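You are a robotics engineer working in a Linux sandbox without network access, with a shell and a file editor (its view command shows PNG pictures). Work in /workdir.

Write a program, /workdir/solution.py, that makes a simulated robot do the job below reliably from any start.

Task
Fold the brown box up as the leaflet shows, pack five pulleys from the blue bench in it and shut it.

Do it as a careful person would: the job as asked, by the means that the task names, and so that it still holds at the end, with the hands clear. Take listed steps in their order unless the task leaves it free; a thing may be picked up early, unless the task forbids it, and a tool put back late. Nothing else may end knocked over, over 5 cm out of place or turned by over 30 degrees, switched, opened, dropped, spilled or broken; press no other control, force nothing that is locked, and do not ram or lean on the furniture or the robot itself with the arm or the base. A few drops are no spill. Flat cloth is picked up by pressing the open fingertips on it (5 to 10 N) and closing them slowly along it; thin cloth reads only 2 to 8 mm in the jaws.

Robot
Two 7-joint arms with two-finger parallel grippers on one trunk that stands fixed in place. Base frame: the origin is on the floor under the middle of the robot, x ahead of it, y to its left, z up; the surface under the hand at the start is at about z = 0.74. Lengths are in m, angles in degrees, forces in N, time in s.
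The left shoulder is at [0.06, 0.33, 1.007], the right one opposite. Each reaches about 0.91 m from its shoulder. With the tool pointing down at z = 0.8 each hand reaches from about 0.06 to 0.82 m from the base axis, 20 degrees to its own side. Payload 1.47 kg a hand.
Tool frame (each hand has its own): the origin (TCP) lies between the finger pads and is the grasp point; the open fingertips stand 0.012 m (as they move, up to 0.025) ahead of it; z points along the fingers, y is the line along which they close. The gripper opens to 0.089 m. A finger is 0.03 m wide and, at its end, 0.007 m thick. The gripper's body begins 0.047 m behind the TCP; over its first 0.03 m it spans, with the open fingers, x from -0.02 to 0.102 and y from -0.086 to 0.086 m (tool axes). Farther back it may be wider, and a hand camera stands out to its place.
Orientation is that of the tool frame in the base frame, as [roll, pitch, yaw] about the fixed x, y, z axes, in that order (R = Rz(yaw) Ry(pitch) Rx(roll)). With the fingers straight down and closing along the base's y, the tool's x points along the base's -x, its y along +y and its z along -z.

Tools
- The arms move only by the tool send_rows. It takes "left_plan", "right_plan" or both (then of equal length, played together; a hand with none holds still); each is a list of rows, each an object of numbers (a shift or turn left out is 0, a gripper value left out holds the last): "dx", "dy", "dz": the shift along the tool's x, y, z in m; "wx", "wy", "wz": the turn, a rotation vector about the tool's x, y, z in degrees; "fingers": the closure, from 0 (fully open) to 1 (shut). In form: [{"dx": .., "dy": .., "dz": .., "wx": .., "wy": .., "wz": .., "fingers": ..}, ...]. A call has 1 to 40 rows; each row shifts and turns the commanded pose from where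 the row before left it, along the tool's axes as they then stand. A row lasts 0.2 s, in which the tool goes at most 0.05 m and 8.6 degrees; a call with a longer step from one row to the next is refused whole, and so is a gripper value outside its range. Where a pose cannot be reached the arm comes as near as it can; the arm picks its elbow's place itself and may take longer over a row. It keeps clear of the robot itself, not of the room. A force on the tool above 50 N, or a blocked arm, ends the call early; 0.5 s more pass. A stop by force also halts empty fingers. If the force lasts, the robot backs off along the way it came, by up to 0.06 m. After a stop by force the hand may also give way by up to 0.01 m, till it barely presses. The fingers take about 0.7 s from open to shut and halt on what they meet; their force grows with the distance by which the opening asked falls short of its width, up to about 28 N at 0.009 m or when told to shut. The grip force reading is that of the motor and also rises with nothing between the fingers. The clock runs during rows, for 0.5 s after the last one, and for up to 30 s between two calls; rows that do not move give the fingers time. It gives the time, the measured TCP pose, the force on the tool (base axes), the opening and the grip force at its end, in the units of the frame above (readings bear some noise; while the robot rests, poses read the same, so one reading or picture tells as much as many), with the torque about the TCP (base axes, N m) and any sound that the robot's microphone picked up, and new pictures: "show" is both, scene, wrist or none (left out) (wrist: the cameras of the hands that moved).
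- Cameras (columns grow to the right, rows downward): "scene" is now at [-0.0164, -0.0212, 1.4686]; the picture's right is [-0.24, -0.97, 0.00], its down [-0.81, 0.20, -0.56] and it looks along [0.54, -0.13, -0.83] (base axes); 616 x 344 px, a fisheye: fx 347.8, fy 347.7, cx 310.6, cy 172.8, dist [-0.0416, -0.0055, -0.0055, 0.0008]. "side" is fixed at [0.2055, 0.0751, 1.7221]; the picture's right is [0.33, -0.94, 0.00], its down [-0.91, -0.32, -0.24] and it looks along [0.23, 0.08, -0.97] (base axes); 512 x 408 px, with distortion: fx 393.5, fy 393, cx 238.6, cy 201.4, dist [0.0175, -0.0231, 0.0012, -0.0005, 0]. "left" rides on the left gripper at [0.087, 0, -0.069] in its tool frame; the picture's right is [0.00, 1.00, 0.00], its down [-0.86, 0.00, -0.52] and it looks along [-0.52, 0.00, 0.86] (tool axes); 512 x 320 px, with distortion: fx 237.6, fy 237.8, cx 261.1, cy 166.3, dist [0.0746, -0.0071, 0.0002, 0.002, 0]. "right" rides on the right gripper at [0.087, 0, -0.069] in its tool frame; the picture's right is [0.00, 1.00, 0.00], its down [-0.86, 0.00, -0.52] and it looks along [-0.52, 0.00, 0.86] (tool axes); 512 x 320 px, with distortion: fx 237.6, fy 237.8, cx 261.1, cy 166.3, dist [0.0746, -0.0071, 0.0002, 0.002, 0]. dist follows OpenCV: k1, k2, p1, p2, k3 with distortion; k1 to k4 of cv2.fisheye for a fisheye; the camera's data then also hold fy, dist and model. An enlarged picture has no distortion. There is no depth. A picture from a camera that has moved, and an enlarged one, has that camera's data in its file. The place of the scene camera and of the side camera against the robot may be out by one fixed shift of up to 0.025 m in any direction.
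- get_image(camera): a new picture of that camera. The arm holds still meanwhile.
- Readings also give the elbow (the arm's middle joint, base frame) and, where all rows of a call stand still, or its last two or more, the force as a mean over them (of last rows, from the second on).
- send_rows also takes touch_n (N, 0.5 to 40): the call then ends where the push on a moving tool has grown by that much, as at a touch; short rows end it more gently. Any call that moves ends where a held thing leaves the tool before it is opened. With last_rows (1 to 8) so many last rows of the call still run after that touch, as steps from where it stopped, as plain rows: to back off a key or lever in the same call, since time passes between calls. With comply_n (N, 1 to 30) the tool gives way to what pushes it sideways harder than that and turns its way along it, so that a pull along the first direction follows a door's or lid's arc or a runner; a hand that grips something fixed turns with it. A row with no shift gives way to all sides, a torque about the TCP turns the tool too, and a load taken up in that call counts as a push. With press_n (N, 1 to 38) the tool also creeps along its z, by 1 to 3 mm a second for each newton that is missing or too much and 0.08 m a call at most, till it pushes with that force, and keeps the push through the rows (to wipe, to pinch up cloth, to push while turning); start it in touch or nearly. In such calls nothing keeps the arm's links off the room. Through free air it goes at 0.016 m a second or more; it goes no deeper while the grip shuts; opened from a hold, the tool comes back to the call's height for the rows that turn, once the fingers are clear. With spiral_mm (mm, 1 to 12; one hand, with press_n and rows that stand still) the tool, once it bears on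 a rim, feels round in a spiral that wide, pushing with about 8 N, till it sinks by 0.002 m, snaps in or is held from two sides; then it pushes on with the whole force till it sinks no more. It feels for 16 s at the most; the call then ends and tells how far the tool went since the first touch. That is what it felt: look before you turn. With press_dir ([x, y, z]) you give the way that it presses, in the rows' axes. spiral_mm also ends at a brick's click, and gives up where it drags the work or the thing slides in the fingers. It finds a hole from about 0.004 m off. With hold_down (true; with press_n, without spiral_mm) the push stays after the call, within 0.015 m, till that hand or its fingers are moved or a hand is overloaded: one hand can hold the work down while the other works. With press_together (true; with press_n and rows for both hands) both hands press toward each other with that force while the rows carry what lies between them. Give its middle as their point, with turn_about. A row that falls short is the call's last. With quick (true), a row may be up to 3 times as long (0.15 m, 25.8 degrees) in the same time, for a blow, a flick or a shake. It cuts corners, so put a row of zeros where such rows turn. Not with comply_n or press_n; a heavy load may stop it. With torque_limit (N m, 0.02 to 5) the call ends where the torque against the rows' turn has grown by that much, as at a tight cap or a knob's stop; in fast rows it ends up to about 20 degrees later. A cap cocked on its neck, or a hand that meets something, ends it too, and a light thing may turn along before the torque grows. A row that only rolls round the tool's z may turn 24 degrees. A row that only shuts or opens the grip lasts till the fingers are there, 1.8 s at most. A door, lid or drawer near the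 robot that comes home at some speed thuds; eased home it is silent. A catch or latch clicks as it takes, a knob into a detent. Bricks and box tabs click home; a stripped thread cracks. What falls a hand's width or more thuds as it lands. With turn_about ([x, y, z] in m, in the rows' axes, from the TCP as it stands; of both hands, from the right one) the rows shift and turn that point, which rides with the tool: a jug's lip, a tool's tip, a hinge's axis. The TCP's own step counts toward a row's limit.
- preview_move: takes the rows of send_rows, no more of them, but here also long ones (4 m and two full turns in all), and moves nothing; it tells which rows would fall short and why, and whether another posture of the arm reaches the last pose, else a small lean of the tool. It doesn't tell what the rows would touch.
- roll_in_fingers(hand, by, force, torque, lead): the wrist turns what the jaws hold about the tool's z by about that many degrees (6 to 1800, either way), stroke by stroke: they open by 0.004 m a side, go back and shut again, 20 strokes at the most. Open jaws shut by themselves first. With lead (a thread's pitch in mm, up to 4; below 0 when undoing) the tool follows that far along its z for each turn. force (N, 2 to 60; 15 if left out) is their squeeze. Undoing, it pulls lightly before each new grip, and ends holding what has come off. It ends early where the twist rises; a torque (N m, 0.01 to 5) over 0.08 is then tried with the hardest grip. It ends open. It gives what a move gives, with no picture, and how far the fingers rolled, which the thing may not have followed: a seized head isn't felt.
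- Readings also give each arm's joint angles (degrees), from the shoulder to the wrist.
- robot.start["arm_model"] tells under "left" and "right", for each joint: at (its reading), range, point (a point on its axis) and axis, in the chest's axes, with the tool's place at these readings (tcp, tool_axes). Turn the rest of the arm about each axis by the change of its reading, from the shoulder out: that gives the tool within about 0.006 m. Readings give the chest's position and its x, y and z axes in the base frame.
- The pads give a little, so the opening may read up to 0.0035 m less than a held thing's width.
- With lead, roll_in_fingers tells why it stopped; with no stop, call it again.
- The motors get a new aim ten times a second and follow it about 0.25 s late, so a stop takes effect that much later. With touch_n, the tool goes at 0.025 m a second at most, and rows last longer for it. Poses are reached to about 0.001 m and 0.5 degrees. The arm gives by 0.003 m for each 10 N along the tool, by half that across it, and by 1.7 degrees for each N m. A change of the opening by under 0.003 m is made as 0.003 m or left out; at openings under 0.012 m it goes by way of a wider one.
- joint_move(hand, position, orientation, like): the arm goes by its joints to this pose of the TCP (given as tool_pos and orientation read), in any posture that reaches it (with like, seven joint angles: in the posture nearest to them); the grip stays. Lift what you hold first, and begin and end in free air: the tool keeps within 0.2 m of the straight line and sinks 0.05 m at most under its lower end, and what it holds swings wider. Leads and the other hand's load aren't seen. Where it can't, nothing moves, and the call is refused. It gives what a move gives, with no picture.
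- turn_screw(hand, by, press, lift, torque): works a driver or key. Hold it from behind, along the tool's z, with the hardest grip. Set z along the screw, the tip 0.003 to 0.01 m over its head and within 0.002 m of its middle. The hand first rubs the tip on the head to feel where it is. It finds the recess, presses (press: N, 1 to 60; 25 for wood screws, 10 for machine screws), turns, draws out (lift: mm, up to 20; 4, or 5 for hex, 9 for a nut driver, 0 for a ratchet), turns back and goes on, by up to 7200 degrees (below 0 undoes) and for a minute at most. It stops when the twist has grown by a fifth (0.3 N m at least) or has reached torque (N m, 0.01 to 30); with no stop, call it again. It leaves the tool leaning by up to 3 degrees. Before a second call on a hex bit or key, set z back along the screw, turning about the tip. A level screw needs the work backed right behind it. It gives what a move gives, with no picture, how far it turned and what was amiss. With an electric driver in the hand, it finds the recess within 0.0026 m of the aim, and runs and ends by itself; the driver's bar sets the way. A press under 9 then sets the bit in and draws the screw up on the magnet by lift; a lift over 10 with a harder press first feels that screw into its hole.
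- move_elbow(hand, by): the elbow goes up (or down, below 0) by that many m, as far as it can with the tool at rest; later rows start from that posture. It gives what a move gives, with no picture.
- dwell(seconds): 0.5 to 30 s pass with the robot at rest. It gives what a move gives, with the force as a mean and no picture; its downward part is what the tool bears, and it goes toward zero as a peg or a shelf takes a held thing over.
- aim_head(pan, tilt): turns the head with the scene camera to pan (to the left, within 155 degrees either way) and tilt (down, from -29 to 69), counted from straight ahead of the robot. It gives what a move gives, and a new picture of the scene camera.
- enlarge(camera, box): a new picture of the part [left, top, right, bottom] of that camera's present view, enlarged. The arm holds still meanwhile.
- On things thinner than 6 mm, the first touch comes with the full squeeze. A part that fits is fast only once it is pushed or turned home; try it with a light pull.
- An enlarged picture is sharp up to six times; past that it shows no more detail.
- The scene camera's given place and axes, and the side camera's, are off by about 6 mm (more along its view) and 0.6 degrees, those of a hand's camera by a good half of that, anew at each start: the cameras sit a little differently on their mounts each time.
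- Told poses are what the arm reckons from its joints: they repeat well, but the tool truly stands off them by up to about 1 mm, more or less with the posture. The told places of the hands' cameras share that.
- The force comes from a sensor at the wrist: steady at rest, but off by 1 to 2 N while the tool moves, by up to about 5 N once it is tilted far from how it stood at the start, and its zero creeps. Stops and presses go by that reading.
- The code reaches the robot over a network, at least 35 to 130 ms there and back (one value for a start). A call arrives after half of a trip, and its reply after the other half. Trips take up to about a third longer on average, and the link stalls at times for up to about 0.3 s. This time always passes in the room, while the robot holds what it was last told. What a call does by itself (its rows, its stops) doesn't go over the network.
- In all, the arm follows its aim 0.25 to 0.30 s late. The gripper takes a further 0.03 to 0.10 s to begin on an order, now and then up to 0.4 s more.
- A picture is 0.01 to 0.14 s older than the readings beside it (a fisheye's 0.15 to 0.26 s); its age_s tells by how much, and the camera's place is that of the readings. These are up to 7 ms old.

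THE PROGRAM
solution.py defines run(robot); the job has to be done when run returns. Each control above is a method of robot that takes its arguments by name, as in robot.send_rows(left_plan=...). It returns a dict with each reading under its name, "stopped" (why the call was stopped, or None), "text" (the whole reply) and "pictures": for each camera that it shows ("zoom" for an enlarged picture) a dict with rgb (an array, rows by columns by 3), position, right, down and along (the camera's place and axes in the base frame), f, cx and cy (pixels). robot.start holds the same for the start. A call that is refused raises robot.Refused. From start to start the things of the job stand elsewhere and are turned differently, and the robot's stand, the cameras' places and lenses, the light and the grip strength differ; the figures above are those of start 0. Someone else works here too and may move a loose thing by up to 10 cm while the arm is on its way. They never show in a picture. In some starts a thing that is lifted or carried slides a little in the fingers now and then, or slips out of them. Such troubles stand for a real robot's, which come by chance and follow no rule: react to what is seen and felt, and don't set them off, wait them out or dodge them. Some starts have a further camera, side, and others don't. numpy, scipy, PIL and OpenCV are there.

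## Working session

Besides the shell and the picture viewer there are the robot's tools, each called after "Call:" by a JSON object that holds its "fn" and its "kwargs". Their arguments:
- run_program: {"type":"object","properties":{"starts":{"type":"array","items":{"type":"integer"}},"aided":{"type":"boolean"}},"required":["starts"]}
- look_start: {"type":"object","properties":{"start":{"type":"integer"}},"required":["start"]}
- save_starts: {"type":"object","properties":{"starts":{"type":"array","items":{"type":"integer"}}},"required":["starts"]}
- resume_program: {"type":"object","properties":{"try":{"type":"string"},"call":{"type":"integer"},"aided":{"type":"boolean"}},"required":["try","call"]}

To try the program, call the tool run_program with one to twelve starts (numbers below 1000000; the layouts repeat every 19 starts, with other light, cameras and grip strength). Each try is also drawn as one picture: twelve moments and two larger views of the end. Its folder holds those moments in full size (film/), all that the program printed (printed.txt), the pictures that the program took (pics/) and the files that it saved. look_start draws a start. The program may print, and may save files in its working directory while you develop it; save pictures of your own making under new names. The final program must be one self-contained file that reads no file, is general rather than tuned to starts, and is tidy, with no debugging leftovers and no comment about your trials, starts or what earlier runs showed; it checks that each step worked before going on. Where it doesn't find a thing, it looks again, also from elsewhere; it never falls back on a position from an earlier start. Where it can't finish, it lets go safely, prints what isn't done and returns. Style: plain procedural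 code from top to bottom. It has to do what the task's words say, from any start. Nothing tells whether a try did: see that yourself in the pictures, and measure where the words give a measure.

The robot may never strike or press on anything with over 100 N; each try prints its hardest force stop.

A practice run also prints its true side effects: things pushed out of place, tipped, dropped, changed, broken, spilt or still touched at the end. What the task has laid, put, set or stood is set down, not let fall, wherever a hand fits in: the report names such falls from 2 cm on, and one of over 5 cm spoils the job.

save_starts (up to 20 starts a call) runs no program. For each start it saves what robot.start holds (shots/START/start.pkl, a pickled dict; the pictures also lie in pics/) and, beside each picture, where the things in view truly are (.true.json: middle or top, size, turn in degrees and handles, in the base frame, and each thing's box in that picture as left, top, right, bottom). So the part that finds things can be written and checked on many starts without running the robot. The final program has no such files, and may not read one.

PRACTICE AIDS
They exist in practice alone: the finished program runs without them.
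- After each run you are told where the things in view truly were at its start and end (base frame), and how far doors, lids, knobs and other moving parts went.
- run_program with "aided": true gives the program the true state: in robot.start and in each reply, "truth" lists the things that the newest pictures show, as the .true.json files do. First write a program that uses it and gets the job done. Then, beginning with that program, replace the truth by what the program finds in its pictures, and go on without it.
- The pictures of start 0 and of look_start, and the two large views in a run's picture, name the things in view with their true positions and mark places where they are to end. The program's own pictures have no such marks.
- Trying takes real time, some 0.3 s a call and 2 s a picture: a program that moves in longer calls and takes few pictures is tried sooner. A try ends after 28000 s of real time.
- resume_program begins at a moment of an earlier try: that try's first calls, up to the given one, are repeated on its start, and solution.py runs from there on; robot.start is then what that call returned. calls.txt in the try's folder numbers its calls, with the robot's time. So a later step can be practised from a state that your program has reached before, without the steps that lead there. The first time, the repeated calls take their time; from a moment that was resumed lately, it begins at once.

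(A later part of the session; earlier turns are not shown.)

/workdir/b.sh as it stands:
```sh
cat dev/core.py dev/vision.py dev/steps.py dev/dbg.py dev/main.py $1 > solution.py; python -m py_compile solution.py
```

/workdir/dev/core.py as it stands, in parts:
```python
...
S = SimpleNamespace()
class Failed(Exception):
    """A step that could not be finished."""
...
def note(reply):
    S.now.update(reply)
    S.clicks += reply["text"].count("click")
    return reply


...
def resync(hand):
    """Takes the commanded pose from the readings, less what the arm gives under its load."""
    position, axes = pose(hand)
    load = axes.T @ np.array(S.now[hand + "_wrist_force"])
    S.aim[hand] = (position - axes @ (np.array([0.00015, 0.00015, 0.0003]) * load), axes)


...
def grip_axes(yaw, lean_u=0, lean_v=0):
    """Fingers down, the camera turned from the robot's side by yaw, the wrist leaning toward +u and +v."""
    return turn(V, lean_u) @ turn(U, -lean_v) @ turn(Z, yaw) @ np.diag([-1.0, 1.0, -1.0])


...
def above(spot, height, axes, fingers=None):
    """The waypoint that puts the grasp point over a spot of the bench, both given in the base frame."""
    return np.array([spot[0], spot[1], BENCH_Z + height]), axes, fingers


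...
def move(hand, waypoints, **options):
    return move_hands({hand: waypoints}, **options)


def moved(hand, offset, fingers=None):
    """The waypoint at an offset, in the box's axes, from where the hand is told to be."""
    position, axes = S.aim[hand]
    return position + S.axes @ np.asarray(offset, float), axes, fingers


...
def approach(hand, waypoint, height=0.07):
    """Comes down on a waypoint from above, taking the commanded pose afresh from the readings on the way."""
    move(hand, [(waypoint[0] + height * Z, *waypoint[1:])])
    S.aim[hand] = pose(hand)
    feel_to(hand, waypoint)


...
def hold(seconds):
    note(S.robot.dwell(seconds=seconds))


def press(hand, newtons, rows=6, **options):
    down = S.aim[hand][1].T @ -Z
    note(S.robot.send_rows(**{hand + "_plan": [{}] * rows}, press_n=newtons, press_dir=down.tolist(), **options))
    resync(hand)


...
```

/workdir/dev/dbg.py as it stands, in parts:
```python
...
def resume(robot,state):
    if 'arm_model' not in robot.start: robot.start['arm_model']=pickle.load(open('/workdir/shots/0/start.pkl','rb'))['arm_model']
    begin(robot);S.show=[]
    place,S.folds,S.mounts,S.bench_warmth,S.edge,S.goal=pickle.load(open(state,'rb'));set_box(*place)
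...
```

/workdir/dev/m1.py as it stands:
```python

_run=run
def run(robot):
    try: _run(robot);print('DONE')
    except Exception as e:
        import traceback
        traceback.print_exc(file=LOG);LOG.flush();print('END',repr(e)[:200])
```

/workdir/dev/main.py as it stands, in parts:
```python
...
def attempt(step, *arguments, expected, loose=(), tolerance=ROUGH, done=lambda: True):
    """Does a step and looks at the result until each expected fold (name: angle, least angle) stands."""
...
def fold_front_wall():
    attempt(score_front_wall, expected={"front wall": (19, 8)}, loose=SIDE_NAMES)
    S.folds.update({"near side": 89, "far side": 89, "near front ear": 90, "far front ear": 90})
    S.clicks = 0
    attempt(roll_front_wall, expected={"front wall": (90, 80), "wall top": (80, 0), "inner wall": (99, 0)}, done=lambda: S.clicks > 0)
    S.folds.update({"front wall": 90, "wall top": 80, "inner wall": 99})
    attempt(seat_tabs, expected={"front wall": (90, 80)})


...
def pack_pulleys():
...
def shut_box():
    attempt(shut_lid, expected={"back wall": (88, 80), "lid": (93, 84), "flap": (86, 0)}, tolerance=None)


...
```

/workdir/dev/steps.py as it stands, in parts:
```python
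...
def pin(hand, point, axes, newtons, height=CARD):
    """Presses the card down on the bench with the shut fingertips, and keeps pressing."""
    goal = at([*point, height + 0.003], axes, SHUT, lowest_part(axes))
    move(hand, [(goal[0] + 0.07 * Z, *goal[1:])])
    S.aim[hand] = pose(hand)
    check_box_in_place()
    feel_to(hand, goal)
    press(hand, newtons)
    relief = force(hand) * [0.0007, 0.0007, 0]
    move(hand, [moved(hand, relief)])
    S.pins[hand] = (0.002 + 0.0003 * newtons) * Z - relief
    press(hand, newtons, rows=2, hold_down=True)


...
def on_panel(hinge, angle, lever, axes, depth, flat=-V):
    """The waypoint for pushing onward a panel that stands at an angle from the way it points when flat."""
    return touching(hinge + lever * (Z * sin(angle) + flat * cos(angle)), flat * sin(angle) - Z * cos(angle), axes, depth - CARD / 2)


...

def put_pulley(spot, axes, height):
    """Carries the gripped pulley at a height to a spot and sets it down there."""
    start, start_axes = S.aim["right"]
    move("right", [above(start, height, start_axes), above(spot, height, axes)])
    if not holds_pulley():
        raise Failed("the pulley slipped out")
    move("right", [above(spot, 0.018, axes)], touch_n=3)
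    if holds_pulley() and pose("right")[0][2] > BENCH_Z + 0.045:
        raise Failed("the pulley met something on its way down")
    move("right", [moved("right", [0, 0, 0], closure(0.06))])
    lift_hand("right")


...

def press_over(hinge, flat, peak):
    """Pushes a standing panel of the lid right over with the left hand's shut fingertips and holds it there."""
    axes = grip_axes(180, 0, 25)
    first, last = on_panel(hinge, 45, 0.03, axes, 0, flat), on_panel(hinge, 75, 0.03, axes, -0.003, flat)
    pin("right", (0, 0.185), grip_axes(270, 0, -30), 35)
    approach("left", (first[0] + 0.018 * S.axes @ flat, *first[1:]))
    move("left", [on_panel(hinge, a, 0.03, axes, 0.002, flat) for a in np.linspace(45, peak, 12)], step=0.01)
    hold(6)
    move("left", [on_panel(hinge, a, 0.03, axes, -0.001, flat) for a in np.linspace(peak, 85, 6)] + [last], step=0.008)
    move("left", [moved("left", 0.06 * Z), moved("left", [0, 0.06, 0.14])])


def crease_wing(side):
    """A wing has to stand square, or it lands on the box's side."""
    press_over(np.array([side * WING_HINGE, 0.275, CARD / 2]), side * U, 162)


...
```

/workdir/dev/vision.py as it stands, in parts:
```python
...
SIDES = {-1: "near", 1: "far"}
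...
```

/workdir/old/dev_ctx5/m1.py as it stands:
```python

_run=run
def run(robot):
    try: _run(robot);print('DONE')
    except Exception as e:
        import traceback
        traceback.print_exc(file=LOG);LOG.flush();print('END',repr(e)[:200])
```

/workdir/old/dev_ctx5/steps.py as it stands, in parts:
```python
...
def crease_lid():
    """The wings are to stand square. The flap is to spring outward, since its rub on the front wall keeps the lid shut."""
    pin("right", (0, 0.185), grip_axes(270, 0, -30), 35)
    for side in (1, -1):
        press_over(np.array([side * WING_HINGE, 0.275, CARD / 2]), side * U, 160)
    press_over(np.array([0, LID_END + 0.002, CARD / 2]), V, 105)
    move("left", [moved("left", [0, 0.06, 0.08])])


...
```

```bash
cd /workdir && python - <<'E'
def sub(f,a,b):
    s=open(f).read(); assert s.count(a)==1,(f,a,s.count(a)); open(f,'w').write(s.replace(a,b))
def between(f,a,b,new):
    s=open(f).read(); i=s.index(a); j=s.index(b,i) if b else len(s); open(f,'w').write(s[:i]+new+s[j:])
s='dev/steps.py'
sub(s,'[0.0007, 0.0007, 0]','[0.00055, 0.00055, 0]')
sub(s,'''def put_pulley(spot, axes, height):
    """Carries the gripped pulley at a height to a spot and sets it down there."""
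''','''def put_pulley(spot, axes, height):
    """Carries the gripped pulley at a height to a spot and sets it down there, the last of the way very slowly."""
''')
sub(s,'''    move("right", [above(spot, 0.018, axes)], touch_n=3)
''','''    if not move("right", [above(spot, 0.034, axes)], step=0.004, touch_n=3):
        move("right", [above(spot, 0.019, axes)], step=0.0012, touch_n=3)
''')
between(s,'def press_over','def crease_wing','''def press_over(hinge, flat, peak):
    """Pushes a standing panel of the lid right over with the left hand's shut fingertips and holds it there."""
    def finger(angle, depth):
        return on_panel(hinge, angle, np.interp(angle, [100, 150], [0.028, 0.019]), grip_axes(180, 0, 25), depth, flat)

    first = finger(45, 0)
    pin("right", (0, 0.18), grip_axes(270, 0, -35), 30)
    approach("left", (first[0] + 0.02 * S.axes @ flat, *first[1:]))
    move("left", [finger(a, 0.002) for a in np.linspace(45, peak, 12)], step=0.01)
    hold(6)
    move("left", [finger(a, -0.001) for a in np.linspace(peak, 85, 6)] + [finger(75, -0.003)], step=0.008)
    move("left", [moved("left", 0.06 * Z), moved("left", [0, 0.06, 0.14])])


''')
sub(s,'side * U, 162)','side * U, 160)')
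sub('dev/core.py','''    note(S.robot.send_rows(**{hand + "_plan": [{}] * rows}, press_n=newtons, press_dir=down.tolist(), **options))
    resync(hand)
''','''    reply = note(S.robot.send_rows(**{hand + "_plan": [{}] * rows}, press_n=newtons, press_dir=down.tolist(), **options))
    resync(hand)
    if reply["stopped"]:
        raise Failed(reply["stopped"])
''')
sub('dev/main.py','''    S.folds.update({"front wall": 90, "wall top": 80, "inner wall": 99})
    attempt(seat_tabs, expected={"front wall": (90, 80)})
''','''    S.folds.update({"front wall": 90, "wall top": 90, "inner wall": 90})
    attempt(seat_tabs, expected={"front wall": (90, 80)})
''')
E
cat > dev/m2.py <<'E'

def run(robot):
    resume(robot,'/workdir/runs/053_start35/state_602.pkl')
    for side in (1, -1):
        attempt(crease_wing, side, expected={SIDES[side] + " wing": (95, 89)}, loose=["back wall"], tolerance=None)
    attempt(crease_flap, expected={"flap": (60, 48)}, loose=["back wall", "near wing", "far wing"], tolerance=None)
    pack_pulleys()
    shut_box()
E
sh b.sh dev/m2.py; awk '$2>=600 && $2<=606' runs/053_start35/calls.txt
```

```text
331 602.1 s send_rows
332 602.2 s get_image
333 602.3 s get_image
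334 602.4 s get_image
```

```bash
cd /workdir && sh b.sh dev/m1.py; cat > l.sh <<'E'
# l.sh RUN : compact logs of all starts of a run
for d in runs/$1_start*; do echo "== $d $(grep -c 'passed its limit\|was blocked' $d/trace.txt) hard stops"; cut -c1-${2:-170} $d/log.txt | sed 's/cpu[0-9]* //; s/bare0.000 //; s/ err \[[^]]*\] [-0-9.]*//' | awk '
/broken off|Stopped|The box is|Traceback|Error|END/ {print "\n  " $0; next}
/^DONE|^calibrate|^found/ {next}
{n=$1; sub(/\(1,\)/,"+",n); sub(/\(-1,\)/,"-",n); gsub(/fold_|score_|crease_/,"",n); printf "%s ", n; if (n ~ /shut|wing|flap/) printf "[%s] ", $NF; if (n ~ /shut/) printf "%s %s ", $(NF-2), $(NF-1)}'; done
E
nproc
```

```text
2
```

Call:
{"fn": "run_program", "kwargs": {"starts": [20,21,22,24,25,26,27,29], "aided": true}}

```text
start 20: the program ran to its end; ended at 903 s after 470 calls; force stops 0; side effects: none; picture: runs/054_start20/film.png
truly, at the start (base frame, m): brown box middle [0.443, 0.195, 0.741], turned -20.0 degrees; pulley middle [0.318, -0.03, 0.749], turned -91.0 degrees; brown box inside top [0.444, 0.196, 0.743], turned -20.0 degrees; pulley middle [0.444, -0.073, 0.749], turned -38.0 degrees; pulley middle [0.35, -0.138, 0.749], turned -98.0 degrees; pulley middle [0.517, -0.19, 0.749], turned -2.0 degrees; pulley middle [0.526, -0.076, 0.749], turned -10.0 degrees; brown box back wall middle [0.485, 0.308, 0.741], turned to -0.0 degrees (shut 90.0, open 0.0); brown box left back ear middle [0.376, 0.347, 0.741], turned to 0.0 degrees (shut 90.0, open 0.0); brown box right back ear middle [0.593, 0.268, 0.741], turned to 0.0 degrees (shut 90.0, open 0.0); brown box left side middle [0.334, 0.235, 0.741], turned to 0.0 degrees (shut 90.0, open 0.0); brown box right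 side middle [0.551, 0.155, 0.741], turned to 0.0 degrees (shut 90.0, open 0.0); brown box lid middle [0.524, 0.416, 0.741], turned to 0.0 degrees (shut 90.0, open 0.0); brown box front wall middle [0.401, 0.081, 0.741], turned to -0.0 degrees (shut 90.0, open 0.0); brown box left lid wing middle [0.426, 0.456, 0.741], turned to 0.0 degrees (shut 90.0, open 0.0); brown box right lid wing middle [0.625, 0.383, 0.741], turned to 0.0 degrees (shut 90.0, open 0.0)
truly, at the end (base frame, m): brown box middle [0.409, 0.111, 0.741], turned 0.0 degrees; pulley middle [0.36, 0.157, 0.752], turned -132.0 degrees; brown box inside top [0.409, 0.112, 0.743], turned 0.0 degrees; pulley middle [0.459, 0.156, 0.752], turned -136.0 degrees; pulley middle [0.359, 0.073, 0.752], turned -50.0 degrees; pulley middle [0.409, 0.114, 0.752], turned -99.0 degrees; pulley middle [0.455, 0.073, 0.752], turned -3.0 degrees; brown box wall top middle [0.409, 0.017, 0.789], turned to 90.9 degrees (shut 90.0, open 0.0); brown box right front ear middle [0.471, 0.017, 0.766], turned to 89.6 degrees (shut 90.0, open 0.0); brown box right back ear middle [0.474, 0.204, 0.766], turned to 89.4 degrees (shut 90.0, open 0.0); brown box front wall middle [0.409, 0.014, 0.766], turned to 89.4 degrees (shut 90.0, open 0.0); brown box lid flap middle [0.409, 0.025, 0.769], turned to 86.6 degrees (shut 90.0, open 0.0); brown box inner wall middle [0.409, 0.021, 0.766], turned to 88.2 degrees (shut 90.0, open 0.0); brown box back wall middle [0.409, 0.208, 0.766], turned to 87.4 degrees (shut 90.0, open 0.0); brown box left front ear middle [0.347, 0.017, 0.765], turned to 89.6 degrees (shut 90.0, open 0.0); brown box left back ear middle [0.345, 0.204, 0.765], turned to 89.4 degrees (shut 90.0, open 0.0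)
truly, parts that move: brown box back wall turns from 90 (shut) to 0 (open) degrees: -0 at the start, -0 to 88.7 on the way, 87.4 at the end; brown box left back ear turns from 90 (shut) to 0 (open) degrees: 0 at the start, -43.6 to 152.4 on the way, 89.4 at the end; brown box right back ear turns from 90 (shut) to 0 (open) degrees: 0 at the start, -27.4 to 154.5 on the way, 89.4 at the end; brown box left side turns from 90 (shut) to 0 (open) degrees: 0 at the start, 0 to 150.6 on the way, 90.6 at the end; brown box right side turns from 90 (shut) to 0 (open) degrees: 0 at the start, -0.1 to 146.1 on the way, 89.3 at the end; brown box lid turns from 90 (shut) to 0 (open) degrees: 0 at the start, -3.3 to 83.4 on the way, 83.4 at the end; brown box front wall turns from 90 (shut) to 0 (open) degrees: -0 at the start, -0.1 to 90.6 on the way, 89.4 at the end; brown box left lid wing turns from 90 (shut) to 0 (open) degrees: 0 at the start, 0 to 161.2 on the way, 94.7 at the end
The box is folded, packed and shut.
DONE

start 21: the program ran to its end; ended at 194 s after 123 calls; force stops 0; side effects: none; picture: runs/054_start21/film.png
truly, at the start (base frame, m): brown box middle [0.5, 0.101, 0.742], turned 27.0 degrees; pulley middle [0.379, -0.123, 0.749], turned -23.0 degrees; brown box inside top [0.499, 0.102, 0.743], turned 27.0 degrees; pulley middle [0.417, -0.206, 0.749], turned 17.0 degrees; pulley middle [0.293, -0.195, 0.749], turned -74.0 degrees; pulley middle [0.319, -0.034, 0.749], turned -79.0 degrees; pulley middle [0.505, -0.21, 0.749], turned -13.0 degrees; brown box back wall middle [0.446, 0.209, 0.741], turned to 0.0 degrees (shut 90.0, open 0.0); brown box left back ear middle [0.343, 0.156, 0.741], turned to 0.0 degrees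 (shut 90.0, open 0.0); brown box left side middle [0.396, 0.049, 0.742], turned to -0.0 degrees (shut 90.0, open 0.0); brown box right back ear middle [0.549, 0.26, 0.741], turned to 0.0 degrees (shut 90.0, open 0.0); brown box lid middle [0.394, 0.312, 0.741], turned to 0.0 degrees (shut 90.0, open 0.0); brown box right side middle [0.603, 0.152, 0.742], turned to 0.0 degrees (shut 90.0, open 0.0); brown box left lid wing middle [0.298, 0.268, 0.741], turned to 0.0 degrees (shut 90.0, open 0.0); brown box front wall middle [0.554, -0.007, 0.742], turned to -0.0 degrees (shut 90.0, open 0.0); brown box right lid wing middle [0.487, 0.362, 0.742], turned to 0.0 degrees (shut 90.0, open 0.0)
truly, at the end (base frame, m): brown box middle [0.353, 0.18, 0.742], turned 2.0 degrees; pulley middle [0.293, -0.097, 0.749], turned -59.0 degrees; brown box inside top [0.353, 0.182, 0.743], turned 2.0 degrees; pulley middle [0.417, -0.206, 0.749], turned 17.0 degrees; pulley middle [0.293, -0.195, 0.749], turned -74.0 degrees; pulley middle [0.505, -0.21, 0.749], turned -13.0 degrees; pulley middle [0.379, -0.123, 0.749], turned -23.0 degrees; brown box right lid wing middle [0.45, 0.424, 0.742], turned to 0.1 degrees (shut 90.0, open 0.0); brown box inner wall middle [0.36, 0.005, 0.742], turned to -0.0 degrees (shut 90.0, open 0.0); brown box lid middle [0.344, 0.416, 0.741], turned to 0.0 degrees (shut 90.0, open 0.0); brown box wall top middle [0.359, 0.032, 0.742], turned to 0.1 degrees (shut 90.0, open 0.0); brown box front wall middle [0.358, 0.06, 0.741], turned to -0.0 degrees (shut 90.0, open 0.0); brown box right front ear middle [0.474, 0.062, 0.742], turned to 0.0 degrees (shut 90.0, open 0.0); brown box right back ear middle [0.464, 0.305, 0.742], turned to 0.0 degrees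 (shut 90.0, open 0.0); brown box back wall middle [0.349, 0.301, 0.742], turned to -0.0 degrees (shut 90.0, open 0.0); brown box lid flap middle [0.34, 0.527, 0.742], turned to 0.0 degrees (shut 90.0, open 0.0)
truly, parts that move: brown box back wall turns from 90 (shut) to 0 (open) degrees: 0 at the start, 0 to 0 on the way, -0 at the end; brown box left back ear turns from 90 (shut) to 0 (open) degrees: 0 at the start, 0 to 0 on the way, 0 at the end; brown box left side turns from 90 (shut) to 0 (open) degrees: -0 at the start, -0 to -0 on the way, 0 at the end; brown box right back ear turns from 90 (shut) to 0 (open) degrees: 0 at the start, 0 to 0 on the way, 0 at the end; brown box lid turns from 90 (shut) to 0 (open) degrees: 0 at the start, 0 to 0 on the way, 0 at the end; brown box right side turns from 90 (shut) to 0 (open) degrees: 0 at the start, 0 to 0 on the way, 0 at the end; brown box left lid wing turns from 90 (shut) to 0 (open) degrees: 0 at the start, 0 to 0 on the way, 0 at the end; brown box front wall turns from 90 (shut) to 0 (open) degrees: -0 at the start, -0 to -0 on the way, -0 at the end
Stopped: the box could not be brought to its place. Not done: fold sides, fold ears, fold front wall, fold lid, pack pulleys, shut box.
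DONE

start 22: the program ran to its end; ended at 881 s after 462 calls; force stops 0; side effects: none; picture: runs/054_start22/film.png
truly, at the start (base frame, m): brown box middle [0.555, 0.212, 0.741], turned -15.0 degrees; pulley middle [0.607, -0.08, 0.749], turned 10.0 degrees; brown box inside top [0.556, 0.213, 0.743], turned -15.0 degrees; pulley middle [0.509, -0.114, 0.749], turned -42.0 degrees; pulley middle [0.416, -0.206, 0.749], turned -55.0 degrees; pulley middle [0.53, -0.204, 0.749], turned 10.0 degrees; pulley middle [0.381, -0.046, 0.749], turned -108.0 degrees; brown box left front ear middle [0.412, 0.123, 0.741], turned to -0.0 degrees (shut 90.0, open 0.0); brown box front wall middle [0.524, 0.095, 0.741], turned to -0.0 degrees (shut 90.0, open 0.0); brown box wall top middle [0.517, 0.069, 0.741], turned to -0.0 degrees (shut 90.0, open 0.0); brown box inner wall middle [0.51, 0.043, 0.741], turned to 0.0 degrees (shut 90.0, open 0.0); brown box left side middle [0.444, 0.242, 0.741], turned to 0.0 degrees (shut 90.0, open 0.0); brown box right front ear middle [0.635, 0.064, 0.741], turned to -0.0 degrees (shut 90.0, open 0.0); brown box right side middle [0.667, 0.182, 0.741], turned to 0.0 degrees (shut 90.0, open 0.0); brown box left back ear middle [0.475, 0.358, 0.741], turned to 0.0 degrees (shut 90.0, open 0.0); brown box back wall middle [0.586, 0.328, 0.741], turned to -0.0 degrees (shut 90.0, open 0.0)
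truly, at the end (base frame, m): brown box middle [0.452, 0.11, 0.741], turned -1.0 degrees; pulley middle [0.452, 0.115, 0.752], turned -106.0 degrees; brown box inside top [0.452, 0.111, 0.743], turned -1.0 degrees; pulley middle [0.405, 0.156, 0.752], turned 12.0 degrees; pulley middle [0.498, 0.154, 0.752], turned -23.0 degrees; pulley middle [0.499, 0.072, 0.752], turned 10.0 degrees; pulley middle [0.403, 0.074, 0.752], turned -55.0 degrees; brown box wall top middle [0.451, 0.016, 0.789], turned to 93.6 degrees (shut 90.0, open 0.0); brown box right front ear middle [0.514, 0.016, 0.766], turned to 89.6 degrees (shut 90.0, open 0.0); brown box right back ear middle [0.518, 0.203, 0.766], turned to 89.4 degrees (shut 90.0, open 0.0); brown box front wall middle [0.451, 0.013, 0.766], turned to 89.4 degrees (shut 90.0, open 0.0); brown box lid flap middle [0.451, 0.025, 0.769], turned to 86.7 degrees (shut 90.0, open 0.0); brown box inner wall middle [0.451, 0.02, 0.765], turned to 85.6 degrees (shut 90.0, open 0.0); brown box back wall middle [0.453, 0.207, 0.766], turned to 87.4 degrees (shut 90.0, open 0.0); brown box left front ear middle [0.389, 0.017, 0.765], turned to 89.6 degrees (shut 90.0, open 0.0); brown box left back ear middle [0.389, 0.204, 0.765], turned to 89.4 degrees (shut 90.0, open 0.0)
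truly, parts that move: brown box left front ear turns from 90 (shut) to 0 (open) degrees: -0 at the start, -27.9 to 152.9 on the way, 89.6 at the end; brown box front wall turns from 90 (shut) to 0 (open) degrees: -0 at the start, -0.1 to 90.6 on the way, 89.4 at the end; brown box wall top turns from 90 (shut) to 0 (open) degrees: -0 at the start, -0 to 97.2 on the way, 93.6 at the end; brown box inner wall turns from 90 (shut) to 0 (open) degrees: 0 at the start, 0 to 110 on the way, 85.6 at the end; brown box left side turns from 90 (shut) to 0 (open) degrees: 0 at the start, 0 to 146.7 on the way, 90.2 at the end; brown box right front ear turns from 90 (shut) to 0 (open) degrees: -0 at the start, -27.9 to 154 on the way, 89.6 at the end; brown box right side turns from 90 (shut) to 0 (open) degrees: 0 at the start, -0.1 to 146.6 on the way, 89.7 at the end; brown box left back ear turns from 90 (shut) to 0 (open) degrees: 0 at the start, -27.9 to 152.3 on the way, 89.4 at the end
The box is folded, packed and shut.
DONE

start 24: the program ran to its end; ended at 1053 s after 530 calls; force stops 0; side effects: none; picture: runs/054_start24/film.png
truly, at the start (base frame, m): brown box middle [0.516, 0.236, 0.741], turned 8.0 degrees; pulley middle [0.511, -0.056, 0.749], turned -33.0 degrees; brown box inside top [0.516, 0.238, 0.743], turned 8.0 degrees; pulley middle [0.63, -0.045, 0.749], turned -23.0 degrees; pulley middle [0.403, -0.162, 0.749], turned -40.0 degrees; pulley middle [0.595, -0.16, 0.749], turned -51.0 degrees; pulley middle [0.412, -0.067, 0.749], turned -58.0 degrees; brown box left side middle [0.402, 0.22, 0.741], turned to 0.0 degrees (shut 90.0, open 0.0); brown box back wall middle [0.499, 0.356, 0.741], turned to -0.0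 degrees (shut 90.0, open 0.0); brown box left back ear middle [0.385, 0.339, 0.741], turned to 0.0 degrees (shut 90.0, open 0.0); brown box front wall middle [0.533, 0.117, 0.741], turned to -0.0 degrees (shut 90.0, open 0.0); brown box right side middle [0.631, 0.253, 0.741], turned to 0.0 degrees (shut 90.0, open 0.0); brown box left front ear middle [0.419, 0.099, 0.741], turned to -0.0 degrees (shut 90.0, open 0.0); brown box wall top middle [0.537, 0.09, 0.741], turned to -0.0 degrees (shut 90.0, open 0.0); brown box right back ear middle [0.614, 0.372, 0.741], turned to 0.0 degrees (shut 90.0, open 0.0); brown box inner wall middle [0.541, 0.063, 0.741], turned to 0.0 degrees (shut 90.0, open 0.0)
truly, at the end (base frame, m): brown box middle [0.453, 0.108, 0.741], turned 0.0 degrees; pulley middle [0.454, 0.11, 0.752], turned -2.0 degrees; brown box inside top [0.453, 0.11, 0.743], turned 0.0 degrees; pulley middle [0.499, 0.071, 0.752], turned 7.0 degrees; pulley middle [0.405, 0.069, 0.752], turned -58.0 degrees; pulley middle [0.502, 0.153, 0.752], turned -50.0 degrees; pulley middle [0.402, 0.154, 0.752], turned -120.0 degrees; brown box wall top middle [0.453, 0.014, 0.789], turned to 93.3 degrees (shut 90.0, open 0.0); brown box right front ear middle [0.516, 0.015, 0.766], turned to 89.6 degrees (shut 90.0, open 0.0); brown box front wall middle [0.453, 0.011, 0.766], turned to 89.4 degrees (shut 90.0, open 0.0); brown box lid flap middle [0.453, 0.023, 0.768], turned to 86.6 degrees (shut 90.0, open 0.0); brown box inner wall middle [0.453, 0.018, 0.766], turned to 85.9 degrees (shut 90.0, open 0.0); brown box back wall middle [0.453, 0.206, 0.766], turned to 87.4 degrees (shut 90.0, open 0.0); brown box left front ear middle [0.391, 0.014, 0.765],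 turned to 89.6 degrees (shut 90.0, open 0.0); brown box lid middle [0.453, 0.115, 0.789], turned to 93.0 degrees (shut 90.0, open 0.0); brown box left back ear middle [0.389, 0.201, 0.765], turned to 89.4 degrees (shut 90.0, open 0.0)
truly, parts that move: brown box left side turns from 90 (shut) to 0 (open) degrees: 0 at the start, 0 to 146.1 on the way, 90.3 at the end; brown box back wall turns from 90 (shut) to 0 (open) degrees: -0 at the start, -0 to 90.1 on the way, 87.4 at the end; brown box left back ear turns from 90 (shut) to 0 (open) degrees: 0 at the start, -27.8 to 153 on the way, 89.4 at the end; brown box front wall turns from 90 (shut) to 0 (open) degrees: -0 at the start, -0.1 to 90.6 on the way, 89.4 at the end; brown box right side turns from 90 (shut) to 0 (open) degrees: 0 at the start, -0.1 to 144.8 on the way, 89.6 at the end; brown box left front ear turns from 90 (shut) to 0 (open) degrees: -0 at the start, -27.8 to 153 on the way, 89.6 at the end; brown box wall top turns from 90 (shut) to 0 (open) degrees: -0 at the start, -0 to 97.2 on the way, 93.3 at the end; brown box right back ear turns from 90 (shut) to 0 (open) degrees: 0 at the start, -23.9 to 153.2 on the way, 89.4 at the end
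The box is folded, packed and shut.
DONE

start 25: the program ran to its end; ended at 846 s after 452 calls; force stops 0; side effects: none; picture: runs/054_start25/film.png
truly, at the start (base frame, m): brown box middle [0.523, 0.243, 0.741], turned -6.0 degrees; pulley middle [0.506, -0.141, 0.749], turned 15.0 degrees; brown box inside top [0.524, 0.245, 0.743], turned -6.0 degrees; pulley middle [0.394, 0.012, 0.749], turned -108.0 degrees; pulley middle [0.591, -0.093, 0.749], turned -7.0 degrees; pulley middle [0.493, -0.021, 0.749], turned -35.0 degrees; pulley middle [0.415, -0.138, 0.749], turned -33.0 degrees; brown box left side middle [0.409, 0.256, 0.741], turned to 0.0 degrees (shut 90.0, open 0.0); brown box left front ear middle [0.395, 0.134, 0.741], turned to -0.0 degrees (shut 90.0, open 0.0); brown box front wall middle [0.51, 0.123, 0.741], turned to -0.0 degrees (shut 90.0, open 0.0); brown box wall top middle [0.507, 0.096, 0.741], turned to -0.0 degrees (shut 90.0, open 0.0); brown box inner wall middle [0.504, 0.069, 0.741], turned to 0.0 degrees (shut 90.0, open 0.0); brown box left back ear middle [0.422, 0.375, 0.741], turned to 0.0 degrees (shut 90.0, open 0.0); brown box back wall middle [0.537, 0.363, 0.741], turned to -0.0 degrees (shut 90.0, open 0.0); brown box right side middle [0.638, 0.23, 0.741], turned to 0.0 degrees (shut 90.0, open 0.0); brown box right front ear middle [0.625, 0.108, 0.741], turned to -0.0 degrees (shut 90.0, open 0.0)
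truly, at the end (base frame, m): brown box middle [0.453, 0.11, 0.741], turned 0.0 degrees; pulley middle [0.404, 0.072, 0.752], turned -84.0 degrees; brown box inside top [0.453, 0.112, 0.743], turned 0.0 degrees; pulley middle [0.5, 0.073, 0.752], turned -75.0 degrees; pulley middle [0.453, 0.115, 0.752], turned -47.0 degrees; pulley middle [0.501, 0.157, 0.752], turned -53.0 degrees; pulley middle [0.405, 0.156, 0.752], turned 15.0 degrees; brown box wall top middle [0.453, 0.016, 0.789], turned to 92.3 degrees (shut 90.0, open 0.0); brown box right front ear middle [0.515, 0.016, 0.766], turned to 89.6 degrees (shut 90.0, open 0.0); brown box right back ear middle [0.517, 0.203, 0.766], turned to 89.4 degrees (shut 90.0, open 0.0); brown box front wall middle [0.453, 0.013, 0.766], turned to 89.4 degrees (shut 90.0, open 0.0); brown box lid flap middle [0.453, 0.025, 0.768], turned to 86.5 degrees (shut 90.0, open 0.0); brown box inner wall middle [0.453, 0.02, 0.766], turned to 86.8 degrees (shut 90.0, open 0.0); brown box back wall middle [0.453, 0.207, 0.766], turned to 87.4 degrees (shut 90.0, open 0.0); brown box left front ear middle [0.391, 0.016, 0.765], turned to 89.6 degrees (shut 90.0, open 0.0); brown box left back ear middle [0.388, 0.203, 0.765], turned to 89.4 degrees (shut 90.0, open 0.0)
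truly, parts that move: brown box left side turns from 90 (shut) to 0 (open) degrees: 0 at the start, 0 to 146.9 on the way, 90.5 at the end; brown box left front ear turns from 90 (shut) to 0 (open) degrees: -0 at the start, -28.4 to 155.1 on the way, 89.6 at the end; brown box front wall turns from 90 (shut) to 0 (open) degrees: -0 at the start, -0.1 to 90.6 on the way, 89.4 at the end; brown box wall top turns from 90 (shut) to 0 (open) degrees: -0 at the start, -0 to 97.2 on the way, 92.3 at the end; brown box inner wall turns from 90 (shut) to 0 (open) degrees: 0 at the start, 0 to 109.9 on the way, 86.8 at the end; brown box left back ear turns from 90 (shut) to 0 (open) degrees: 0 at the start, -28.4 to 153 on the way, 89.4 at the end; brown box back wall turns from 90 (shut) to 0 (open) degrees: -0 at the start, -0 to 89.1 on the way, 87.4 at the end; brown box right side turns from 90 (shut) to 0 (open) degrees: 0 at the start, -0.1 to 146.6 on the way, 89.5 at the end
The box is folded, packed and shut.
DONE

start 26: the program ran to its end; ended at 812 s after 428 calls; force stops 0; side effects: none; picture: runs/054_start26/film.png
truly, at the start (base frame, m): brown box middle [0.536, 0.129, 0.741], turned -3.0 degrees; pulley middle [0.466, -0.128, 0.749], turned -33.0 degrees; brown box inside top [0.536, 0.13, 0.743], turned -3.0 degrees; pulley middle [0.502, -0.221, 0.749], turned -20.0 degrees; pulley middle [0.376, -0.091, 0.749], turned -56.0 degrees; pulley middle [0.423, -0.255, 0.749], turned -89.0 degrees; pulley middle [0.599, -0.136, 0.749], turned 13.0 degrees; brown box left side middle [0.421, 0.134, 0.741], turned to 0.0 degrees (shut 90.0, open 0.0); brown box left back ear middle [0.427, 0.255, 0.741], turned to 0.0 degrees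 (shut 90.0, open 0.0); brown box back wall middle [0.543, 0.249, 0.741], turned to -0.0 degrees (shut 90.0, open 0.0); brown box left front ear middle [0.415, 0.012, 0.741], turned to -0.0 degrees (shut 90.0, open 0.0); brown box front wall middle [0.53, 0.008, 0.741], turned to -0.0 degrees (shut 90.0, open 0.0); brown box wall top middle [0.529, -0.019, 0.741], turned to -0.0 degrees (shut 90.0, open 0.0); brown box left lid wing middle [0.443, 0.373, 0.741], turned to 0.0 degrees (shut 90.0, open 0.0); brown box right side middle [0.652, 0.123, 0.741], turned to 0.0 degrees (shut 90.0, open 0.0); brown box inner wall middle [0.527, -0.046, 0.741], turned to 0.0 degrees (shut 90.0, open 0.0)
truly, at the end (base frame, m): brown box middle [0.456, 0.113, 0.741], turned 0.0 degrees; pulley middle [0.456, 0.117, 0.752], turned -56.0 degrees; brown box inside top [0.456, 0.115, 0.743], turned 0.0 degrees; pulley middle [0.503, 0.159, 0.752], turned -33.0 degrees; pulley middle [0.408, 0.159, 0.752], turned 14.0 degrees; pulley middle [0.504, 0.075, 0.752], turned -19.0 degrees; pulley middle [0.407, 0.074, 0.752], turned -89.0 degrees; brown box wall top middle [0.457, 0.019, 0.789], turned to 93.9 degrees (shut 90.0, open 0.0); brown box right front ear middle [0.519, 0.02, 0.766], turned to 89.6 degrees (shut 90.0, open 0.0); brown box right back ear middle [0.52, 0.207, 0.766], turned to 89.4 degrees (shut 90.0, open 0.0); brown box front wall middle [0.457, 0.016, 0.766], turned to 89.4 degrees (shut 90.0, open 0.0); brown box lid flap middle [0.457, 0.028, 0.768], turned to 86.4 degrees (shut 90.0, open 0.0); brown box inner wall middle [0.457, 0.023, 0.765], turned to 85.3 degrees (shut 90.0, open 0.0); brown box back wall middle [0.456, 0.211, 0.766], turned to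 87.4 degrees (shut 90.0, open 0.0); brown box left front ear middle [0.394, 0.019, 0.765], turned to 89.6 degrees (shut 90.0, open 0.0); brown box lid middle [0.456, 0.12, 0.788], turned to 93.3 degrees (shut 90.0, open 0.0)
truly, parts that move: brown box left side turns from 90 (shut) to 0 (open) degrees: 0 at the start, 0 to 148.5 on the way, 90.1 at the end; brown box left back ear turns from 90 (shut) to 0 (open) degrees: 0 at the start, -35.4 to 152.7 on the way, 89.4 at the end; brown box back wall turns from 90 (shut) to 0 (open) degrees: -0 at the start, -0 to 88.6 on the way, 87.4 at the end; brown box left front ear turns from 90 (shut) to 0 (open) degrees: -0 at the start, -35.4 to 156.4 on the way, 89.6 at the end; brown box front wall turns from 90 (shut) to 0 (open) degrees: -0 at the start, -0.1 to 90.6 on the way, 89.4 at the end; brown box wall top turns from 90 (shut) to 0 (open) degrees: -0 at the start, -0 to 97.2 on the way, 93.9 at the end; brown box left lid wing turns from 90 (shut) to 0 (open) degrees: 0 at the start, 0 to 160.1 on the way, 94.2 at the end; brown box right side turns from 90 (shut) to 0 (open) degrees: 0 at the start, 0 to 146.1 on the way, 89.7 at the end
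The box is folded, packed and shut.
DONE

start 27: the program ran to its end; ended at 914 s after 484 calls; force stops 0; side effects: none; picture: runs/054_start27/film.png
truly, at the start (base frame, m): brown box middle [0.541, 0.276, 0.741], turned 6.0 degrees; pulley middle [0.419, -0.089, 0.749], turned -61.0 degrees; brown box inside top [0.541, 0.278, 0.743], turned 6.0 degrees; pulley middle [0.543, -0.073, 0.749], turned -8.0 degrees; pulley middle [0.633, 0.021, 0.749], turned 14.0 degrees; pulley middle [0.5, 0.025, 0.749], turned -40.0 degrees; pulley middle [0.365, 0.04, 0.749], turned -85.0 degrees; brown box inner wall middle [0.559, 0.102, 0.741], turned to 0.0 degrees (shut 90.0, open 0.0); brown box left side middle [0.426, 0.264, 0.741], turned to 0.0 degrees (shut 90.0, open 0.0); brown box wall top middle [0.556, 0.129, 0.741], turned to -0.0 degrees (shut 90.0, open 0.0); brown box left front ear middle [0.439, 0.142, 0.741], turned to -0.0 degrees (shut 90.0, open 0.0); brown box front wall middle [0.553, 0.156, 0.741], turned to -0.0 degrees (shut 90.0, open 0.0); brown box left back ear middle [0.414, 0.383, 0.741], turned to 0.0 degrees (shut 90.0, open 0.0); brown box back wall middle [0.528, 0.396, 0.741], turned to -0.0 degrees (shut 90.0, open 0.0); brown box right front ear middle [0.669, 0.166, 0.741], turned to -0.0 degrees (shut 90.0, open 0.0); brown box right side middle [0.656, 0.288, 0.741], turned to 0.0 degrees (shut 90.0, open 0.0)
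truly, at the end (base frame, m): brown box middle [0.452, 0.11, 0.741], turned 0.0 degrees; pulley middle [0.499, 0.073, 0.752], turned -84.0 degrees; brown box inside top [0.452, 0.112, 0.743], turned 0.0 degrees; pulley middle [0.402, 0.156, 0.752], turned -22.0 degrees; pulley middle [0.5, 0.155, 0.752], turned -4.0 degrees; pulley middle [0.404, 0.071, 0.752], turned -8.0 degrees; pulley middle [0.451, 0.114, 0.752], turned -61.0 degrees; brown box wall top middle [0.452, 0.017, 0.789], turned to 90.6 degrees (shut 90.0, open 0.0); brown box right front ear middle [0.515, 0.017, 0.766], turned to 89.6 degrees (shut 90.0, open 0.0); brown box right back ear middle [0.517, 0.204, 0.766], turned to 89.4 degrees (shut 90.0, open 0.0); brown box front wall middle [0.452, 0.013, 0.766], turned to 89.4 degrees (shut 90.0, open 0.0); brown box lid flap middle [0.452, 0.025, 0.768], turned to 86.5 degrees (shut 90.0, open 0.0); brown box inner wall middle [0.452, 0.021, 0.766], turned to 88.5 degrees (shut 90.0, open 0.0); brown box back wall middle [0.452, 0.208, 0.766], turned to 87.4 degrees (shut 90.0, open 0.0); brown box left front ear middle [0.39, 0.017, 0.766], turned to 89.6 degrees (shut 90.0, open 0.0); brown box left back ear middle [0.387, 0.204, 0.765], turned to 89.4 degrees (shut 90.0, open 0.0)
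truly, parts that move: brown box inner wall turns from 90 (shut) to 0 (open) degrees: 0 at the start, 0 to 108 on the way, 88.5 at the end; brown box left side turns from 90 (shut) to 0 (open) degrees: 0 at the start, 0 to 146.8 on the way, 89.9 at the end; brown box wall top turns from 90 (shut) to 0 (open) degrees: -0 at the start, -0 to 97.2 on the way, 90.6 at the end; brown box left front ear turns from 90 (shut) to 0 (open) degrees: -0 at the start, -27.9 to 153.3 on the way, 89.6 at the end; brown box front wall turns from 90 (shut) to 0 (open) degrees: -0 at the start, -0.1 to 90.6 on the way, 89.4 at the end; brown box left back ear turns from 90 (shut) to 0 (open) degrees: 0 at the start, -27.9 to 154 on the way, 89.4 at the end; brown box back wall turns from 90 (shut) to 0 (open) degrees: -0 at the start, -0 to 88.9 on the way, 87.4 at the end; brown box right front ear turns from 90 (shut) to 0 (open) degrees: -0 at the start, -26.8 to 152.3 on the way, 89.6 at the end
The box is folded, packed and shut.
DONE

start 29: the program ran to its end; ended at 886 s after 462 calls; force stops 0; side effects: none; picture: runs/054_start29/film.png
truly, at the start (base frame, m): brown box middle [0.49, 0.22, 0.741], turned -20.0 degrees; pulley middle [0.408, -0.171, 0.749], turned -49.0 degrees; brown box inside top [0.491, 0.222, 0.743], turned -20.0 degrees; pulley middle [0.48, -0.074, 0.749], turned -33.0 degrees; pulley middle [0.493, -0.191, 0.749], turned -15.0 degrees; pulley middle [0.379, -0.023, 0.749], turned -116.0 degrees; pulley middle [0.615, -0.045, 0.749], turned -11.0 degrees; brown box left front ear middle [0.34, 0.145, 0.741], turned to -0.0 degrees (shut 90.0, open 0.0); brown box wall top middle [0.439, 0.081, 0.741], turned to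 -0.0 degrees (shut 90.0, open 0.0); brown box front wall middle [0.449, 0.107, 0.741], turned to -0.0 degrees (shut 90.0, open 0.0); brown box inner wall middle [0.43, 0.056, 0.741], turned to 0.0 degrees (shut 90.0, open 0.0); brown box left side middle [0.382, 0.26, 0.741], turned to 0.0 degrees (shut 90.0, open 0.0); brown box right front ear middle [0.556, 0.065, 0.741], turned to -0.0 degrees (shut 90.0, open 0.0); brown box right side middle [0.599, 0.18, 0.741], turned to 0.0 degrees (shut 90.0, open 0.0); brown box left back ear middle [0.424, 0.373, 0.741], turned to 0.0 degrees (shut 90.0, open 0.0); brown box back wall middle [0.532, 0.333, 0.741], turned to -0.0 degrees (shut 90.0, open 0.0)
truly, at the end (base frame, m): brown box middle [0.455, 0.116, 0.741], turned 0.0 degrees; pulley middle [0.453, 0.119, 0.752], turned -115.0 degrees; brown box inside top [0.455, 0.117, 0.743], turned 0.0 degrees; pulley middle [0.502, 0.161, 0.752], turned -75.0 degrees; pulley middle [0.502, 0.077, 0.752], turned 10.0 degrees; pulley middle [0.408, 0.16, 0.752], turned -49.0 degrees; pulley middle [0.409, 0.076, 0.752], turned -15.0 degrees; brown box wall top middle [0.455, 0.022, 0.789], turned to 90.7 degrees (shut 90.0, open 0.0); brown box right front ear middle [0.518, 0.022, 0.766], turned to 89.6 degrees (shut 90.0, open 0.0); brown box right back ear middle [0.52, 0.209, 0.766], turned to 89.4 degrees (shut 90.0, open 0.0); brown box front wall middle [0.455, 0.019, 0.766], turned to 89.4 degrees (shut 90.0, open 0.0); brown box lid flap middle [0.455, 0.03, 0.768], turned to 86.6 degrees (shut 90.0, open 0.0); brown box inner wall middle [0.455, 0.026, 0.766], turned to 88.4 degrees (shut 90.0, open 0.0); brown box back wall middle [0.455, 0.213, 0.766],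 turned to 87.4 degrees (shut 90.0, open 0.0); brown box left front ear middle [0.393, 0.022, 0.765], turned to 89.6 degrees (shut 90.0, open 0.0); brown box left back ear middle [0.391, 0.209, 0.765], turned to 89.4 degrees (shut 90.0, open 0.0)
truly, parts that move: brown box left front ear turns from 90 (shut) to 0 (open) degrees: -0 at the start, -27.9 to 154.1 on the way, 89.6 at the end; brown box wall top turns from 90 (shut) to 0 (open) degrees: -0 at the start, -0 to 97.2 on the way, 90.7 at the end; brown box front wall turns from 90 (shut) to 0 (open) degrees: -0 at the start, -0.2 to 90.6 on the way, 89.4 at the end; brown box inner wall turns from 90 (shut) to 0 (open) degrees: 0 at the start, 0 to 110 on the way, 88.4 at the end; brown box left side turns from 90 (shut) to 0 (open) degrees: 0 at the start, 0 to 146.5 on the way, 90.3 at the end; brown box right front ear turns from 90 (shut) to 0 (open) degrees: -0 at the start, -27.8 to 151.5 on the way, 89.6 at the end; brown box right side turns from 90 (shut) to 0 (open) degrees: 0 at the start, -0.1 to 146.2 on the way, 89.3 at the end; brown box left back ear turns from 90 (shut) to 0 (open) degrees: 0 at the start, -27.9 to 153.3 on the way, 89.4 at the end
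The box is folded, packed and shut.
DONE
```

```bash
cd /workdir; sh l.sh 054
```

```text
== runs/054_start20 0 hard stops
make_ready make_ready make_ready far_side side- side+ back_ear+ back_ear- front_ear+ front_ear- front_wall roll_front_wall seat_tabs make_ready back_wall raise_lid wing+ [fwg=99/95] wing- [nwg=97/95] flap [fwg=98/95] pack_pulleys shut_lid [fl=86/87] bw=87/87 lid=91 
  The box is folded, packed and shut.
== runs/054_start21 0 hard stops
make_ready make_ready make_ready make_ready make_ready make_ready make_ready make_ready make_ready make_ready 
  Stopped: the box could not be brought to its place. Not done: fold sides, fold ears, fold front wall, fold lid, pack pulleys, shut box.
== runs/054_start22 0 hard stops
make_ready make_ready make_ready far_side side- side+ back_ear+ back_ear- front_ear+ front_ear- front_wall roll_front_wall seat_tabs make_ready back_wall raise_lid wing+ [fwg=96/92] wing- [nwg=96/95] flap [fwg=95/92] pack_pulleys shut_lid [fl=86/87] bw=86/87 lid=92 
  The box is folded, packed and shut.
== runs/054_start24 0 hard stops
make_ready make_ready far_side side- make_ready make_ready side- make_ready side- side+ back_ear+ back_ear- front_ear+ front_ear- front_wall roll_front_wall seat_tabs make_ready back_wall raise_lid wing+ [fwg=96/92] wing- [nwg=97/95] flap [fwg=96/92] pack_pulleys shut_lid [fl=86/87] bw=87/87 lid=91/93 
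  The box is folded, packed and shut.
== runs/054_start25 0 hard stops
make_ready make_ready far_side side- side+ back_ear+ back_ear- front_ear+ front_ear- front_wall roll_front_wall seat_tabs make_ready back_wall raise_lid wing+ [fwg=96/92] wing- [nwg=95/94] flap [fwg=94/92] pack_pulleys shut_lid [fl=86/86] bw=88/87 lid=91/93 
  The box is folded, packed and shut.
== runs/054_start26 0 hard stops
make_ready far_side side- side+ back_ear+ back_ear- front_ear+ front_ear- front_wall roll_front_wall seat_tabs make_ready back_wall raise_lid wing+ [fwg=95/92] wing- [nwg=97/94] flap [fwg=94/92] pack_pulleys shut_lid [fl=86/86] bw=87/87 lid=91/93 
  The box is folded, packed and shut.
== runs/054_start27 0 hard stops
make_ready make_ready make_ready far_side side- side+ back_ear+ back_ear- front_ear+ front_ear- front_wall roll_front_wall seat_tabs make_ready back_wall raise_lid wing+ [fwg=97/93] wing- [nwg=96/95] flap [fwg=96/93] pack_pulleys shut_lid [fl=86/86] bw=88/87 lid=90 
  The box is folded, packed and shut.
== runs/054_start29 0 hard stops
make_ready make_ready far_side side- side+ back_ear+ back_ear- front_ear+ front_ear- front_wall roll_front_wall seat_tabs make_ready back_wall raise_lid wing+ [fwg=97/94] wing- [nwg=96/94] flap [fwg=97/94] pack_pulleys shut_lid [fl=86/87] bw=88/87 lid=90 
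  The box is folded, packed and shut.
```

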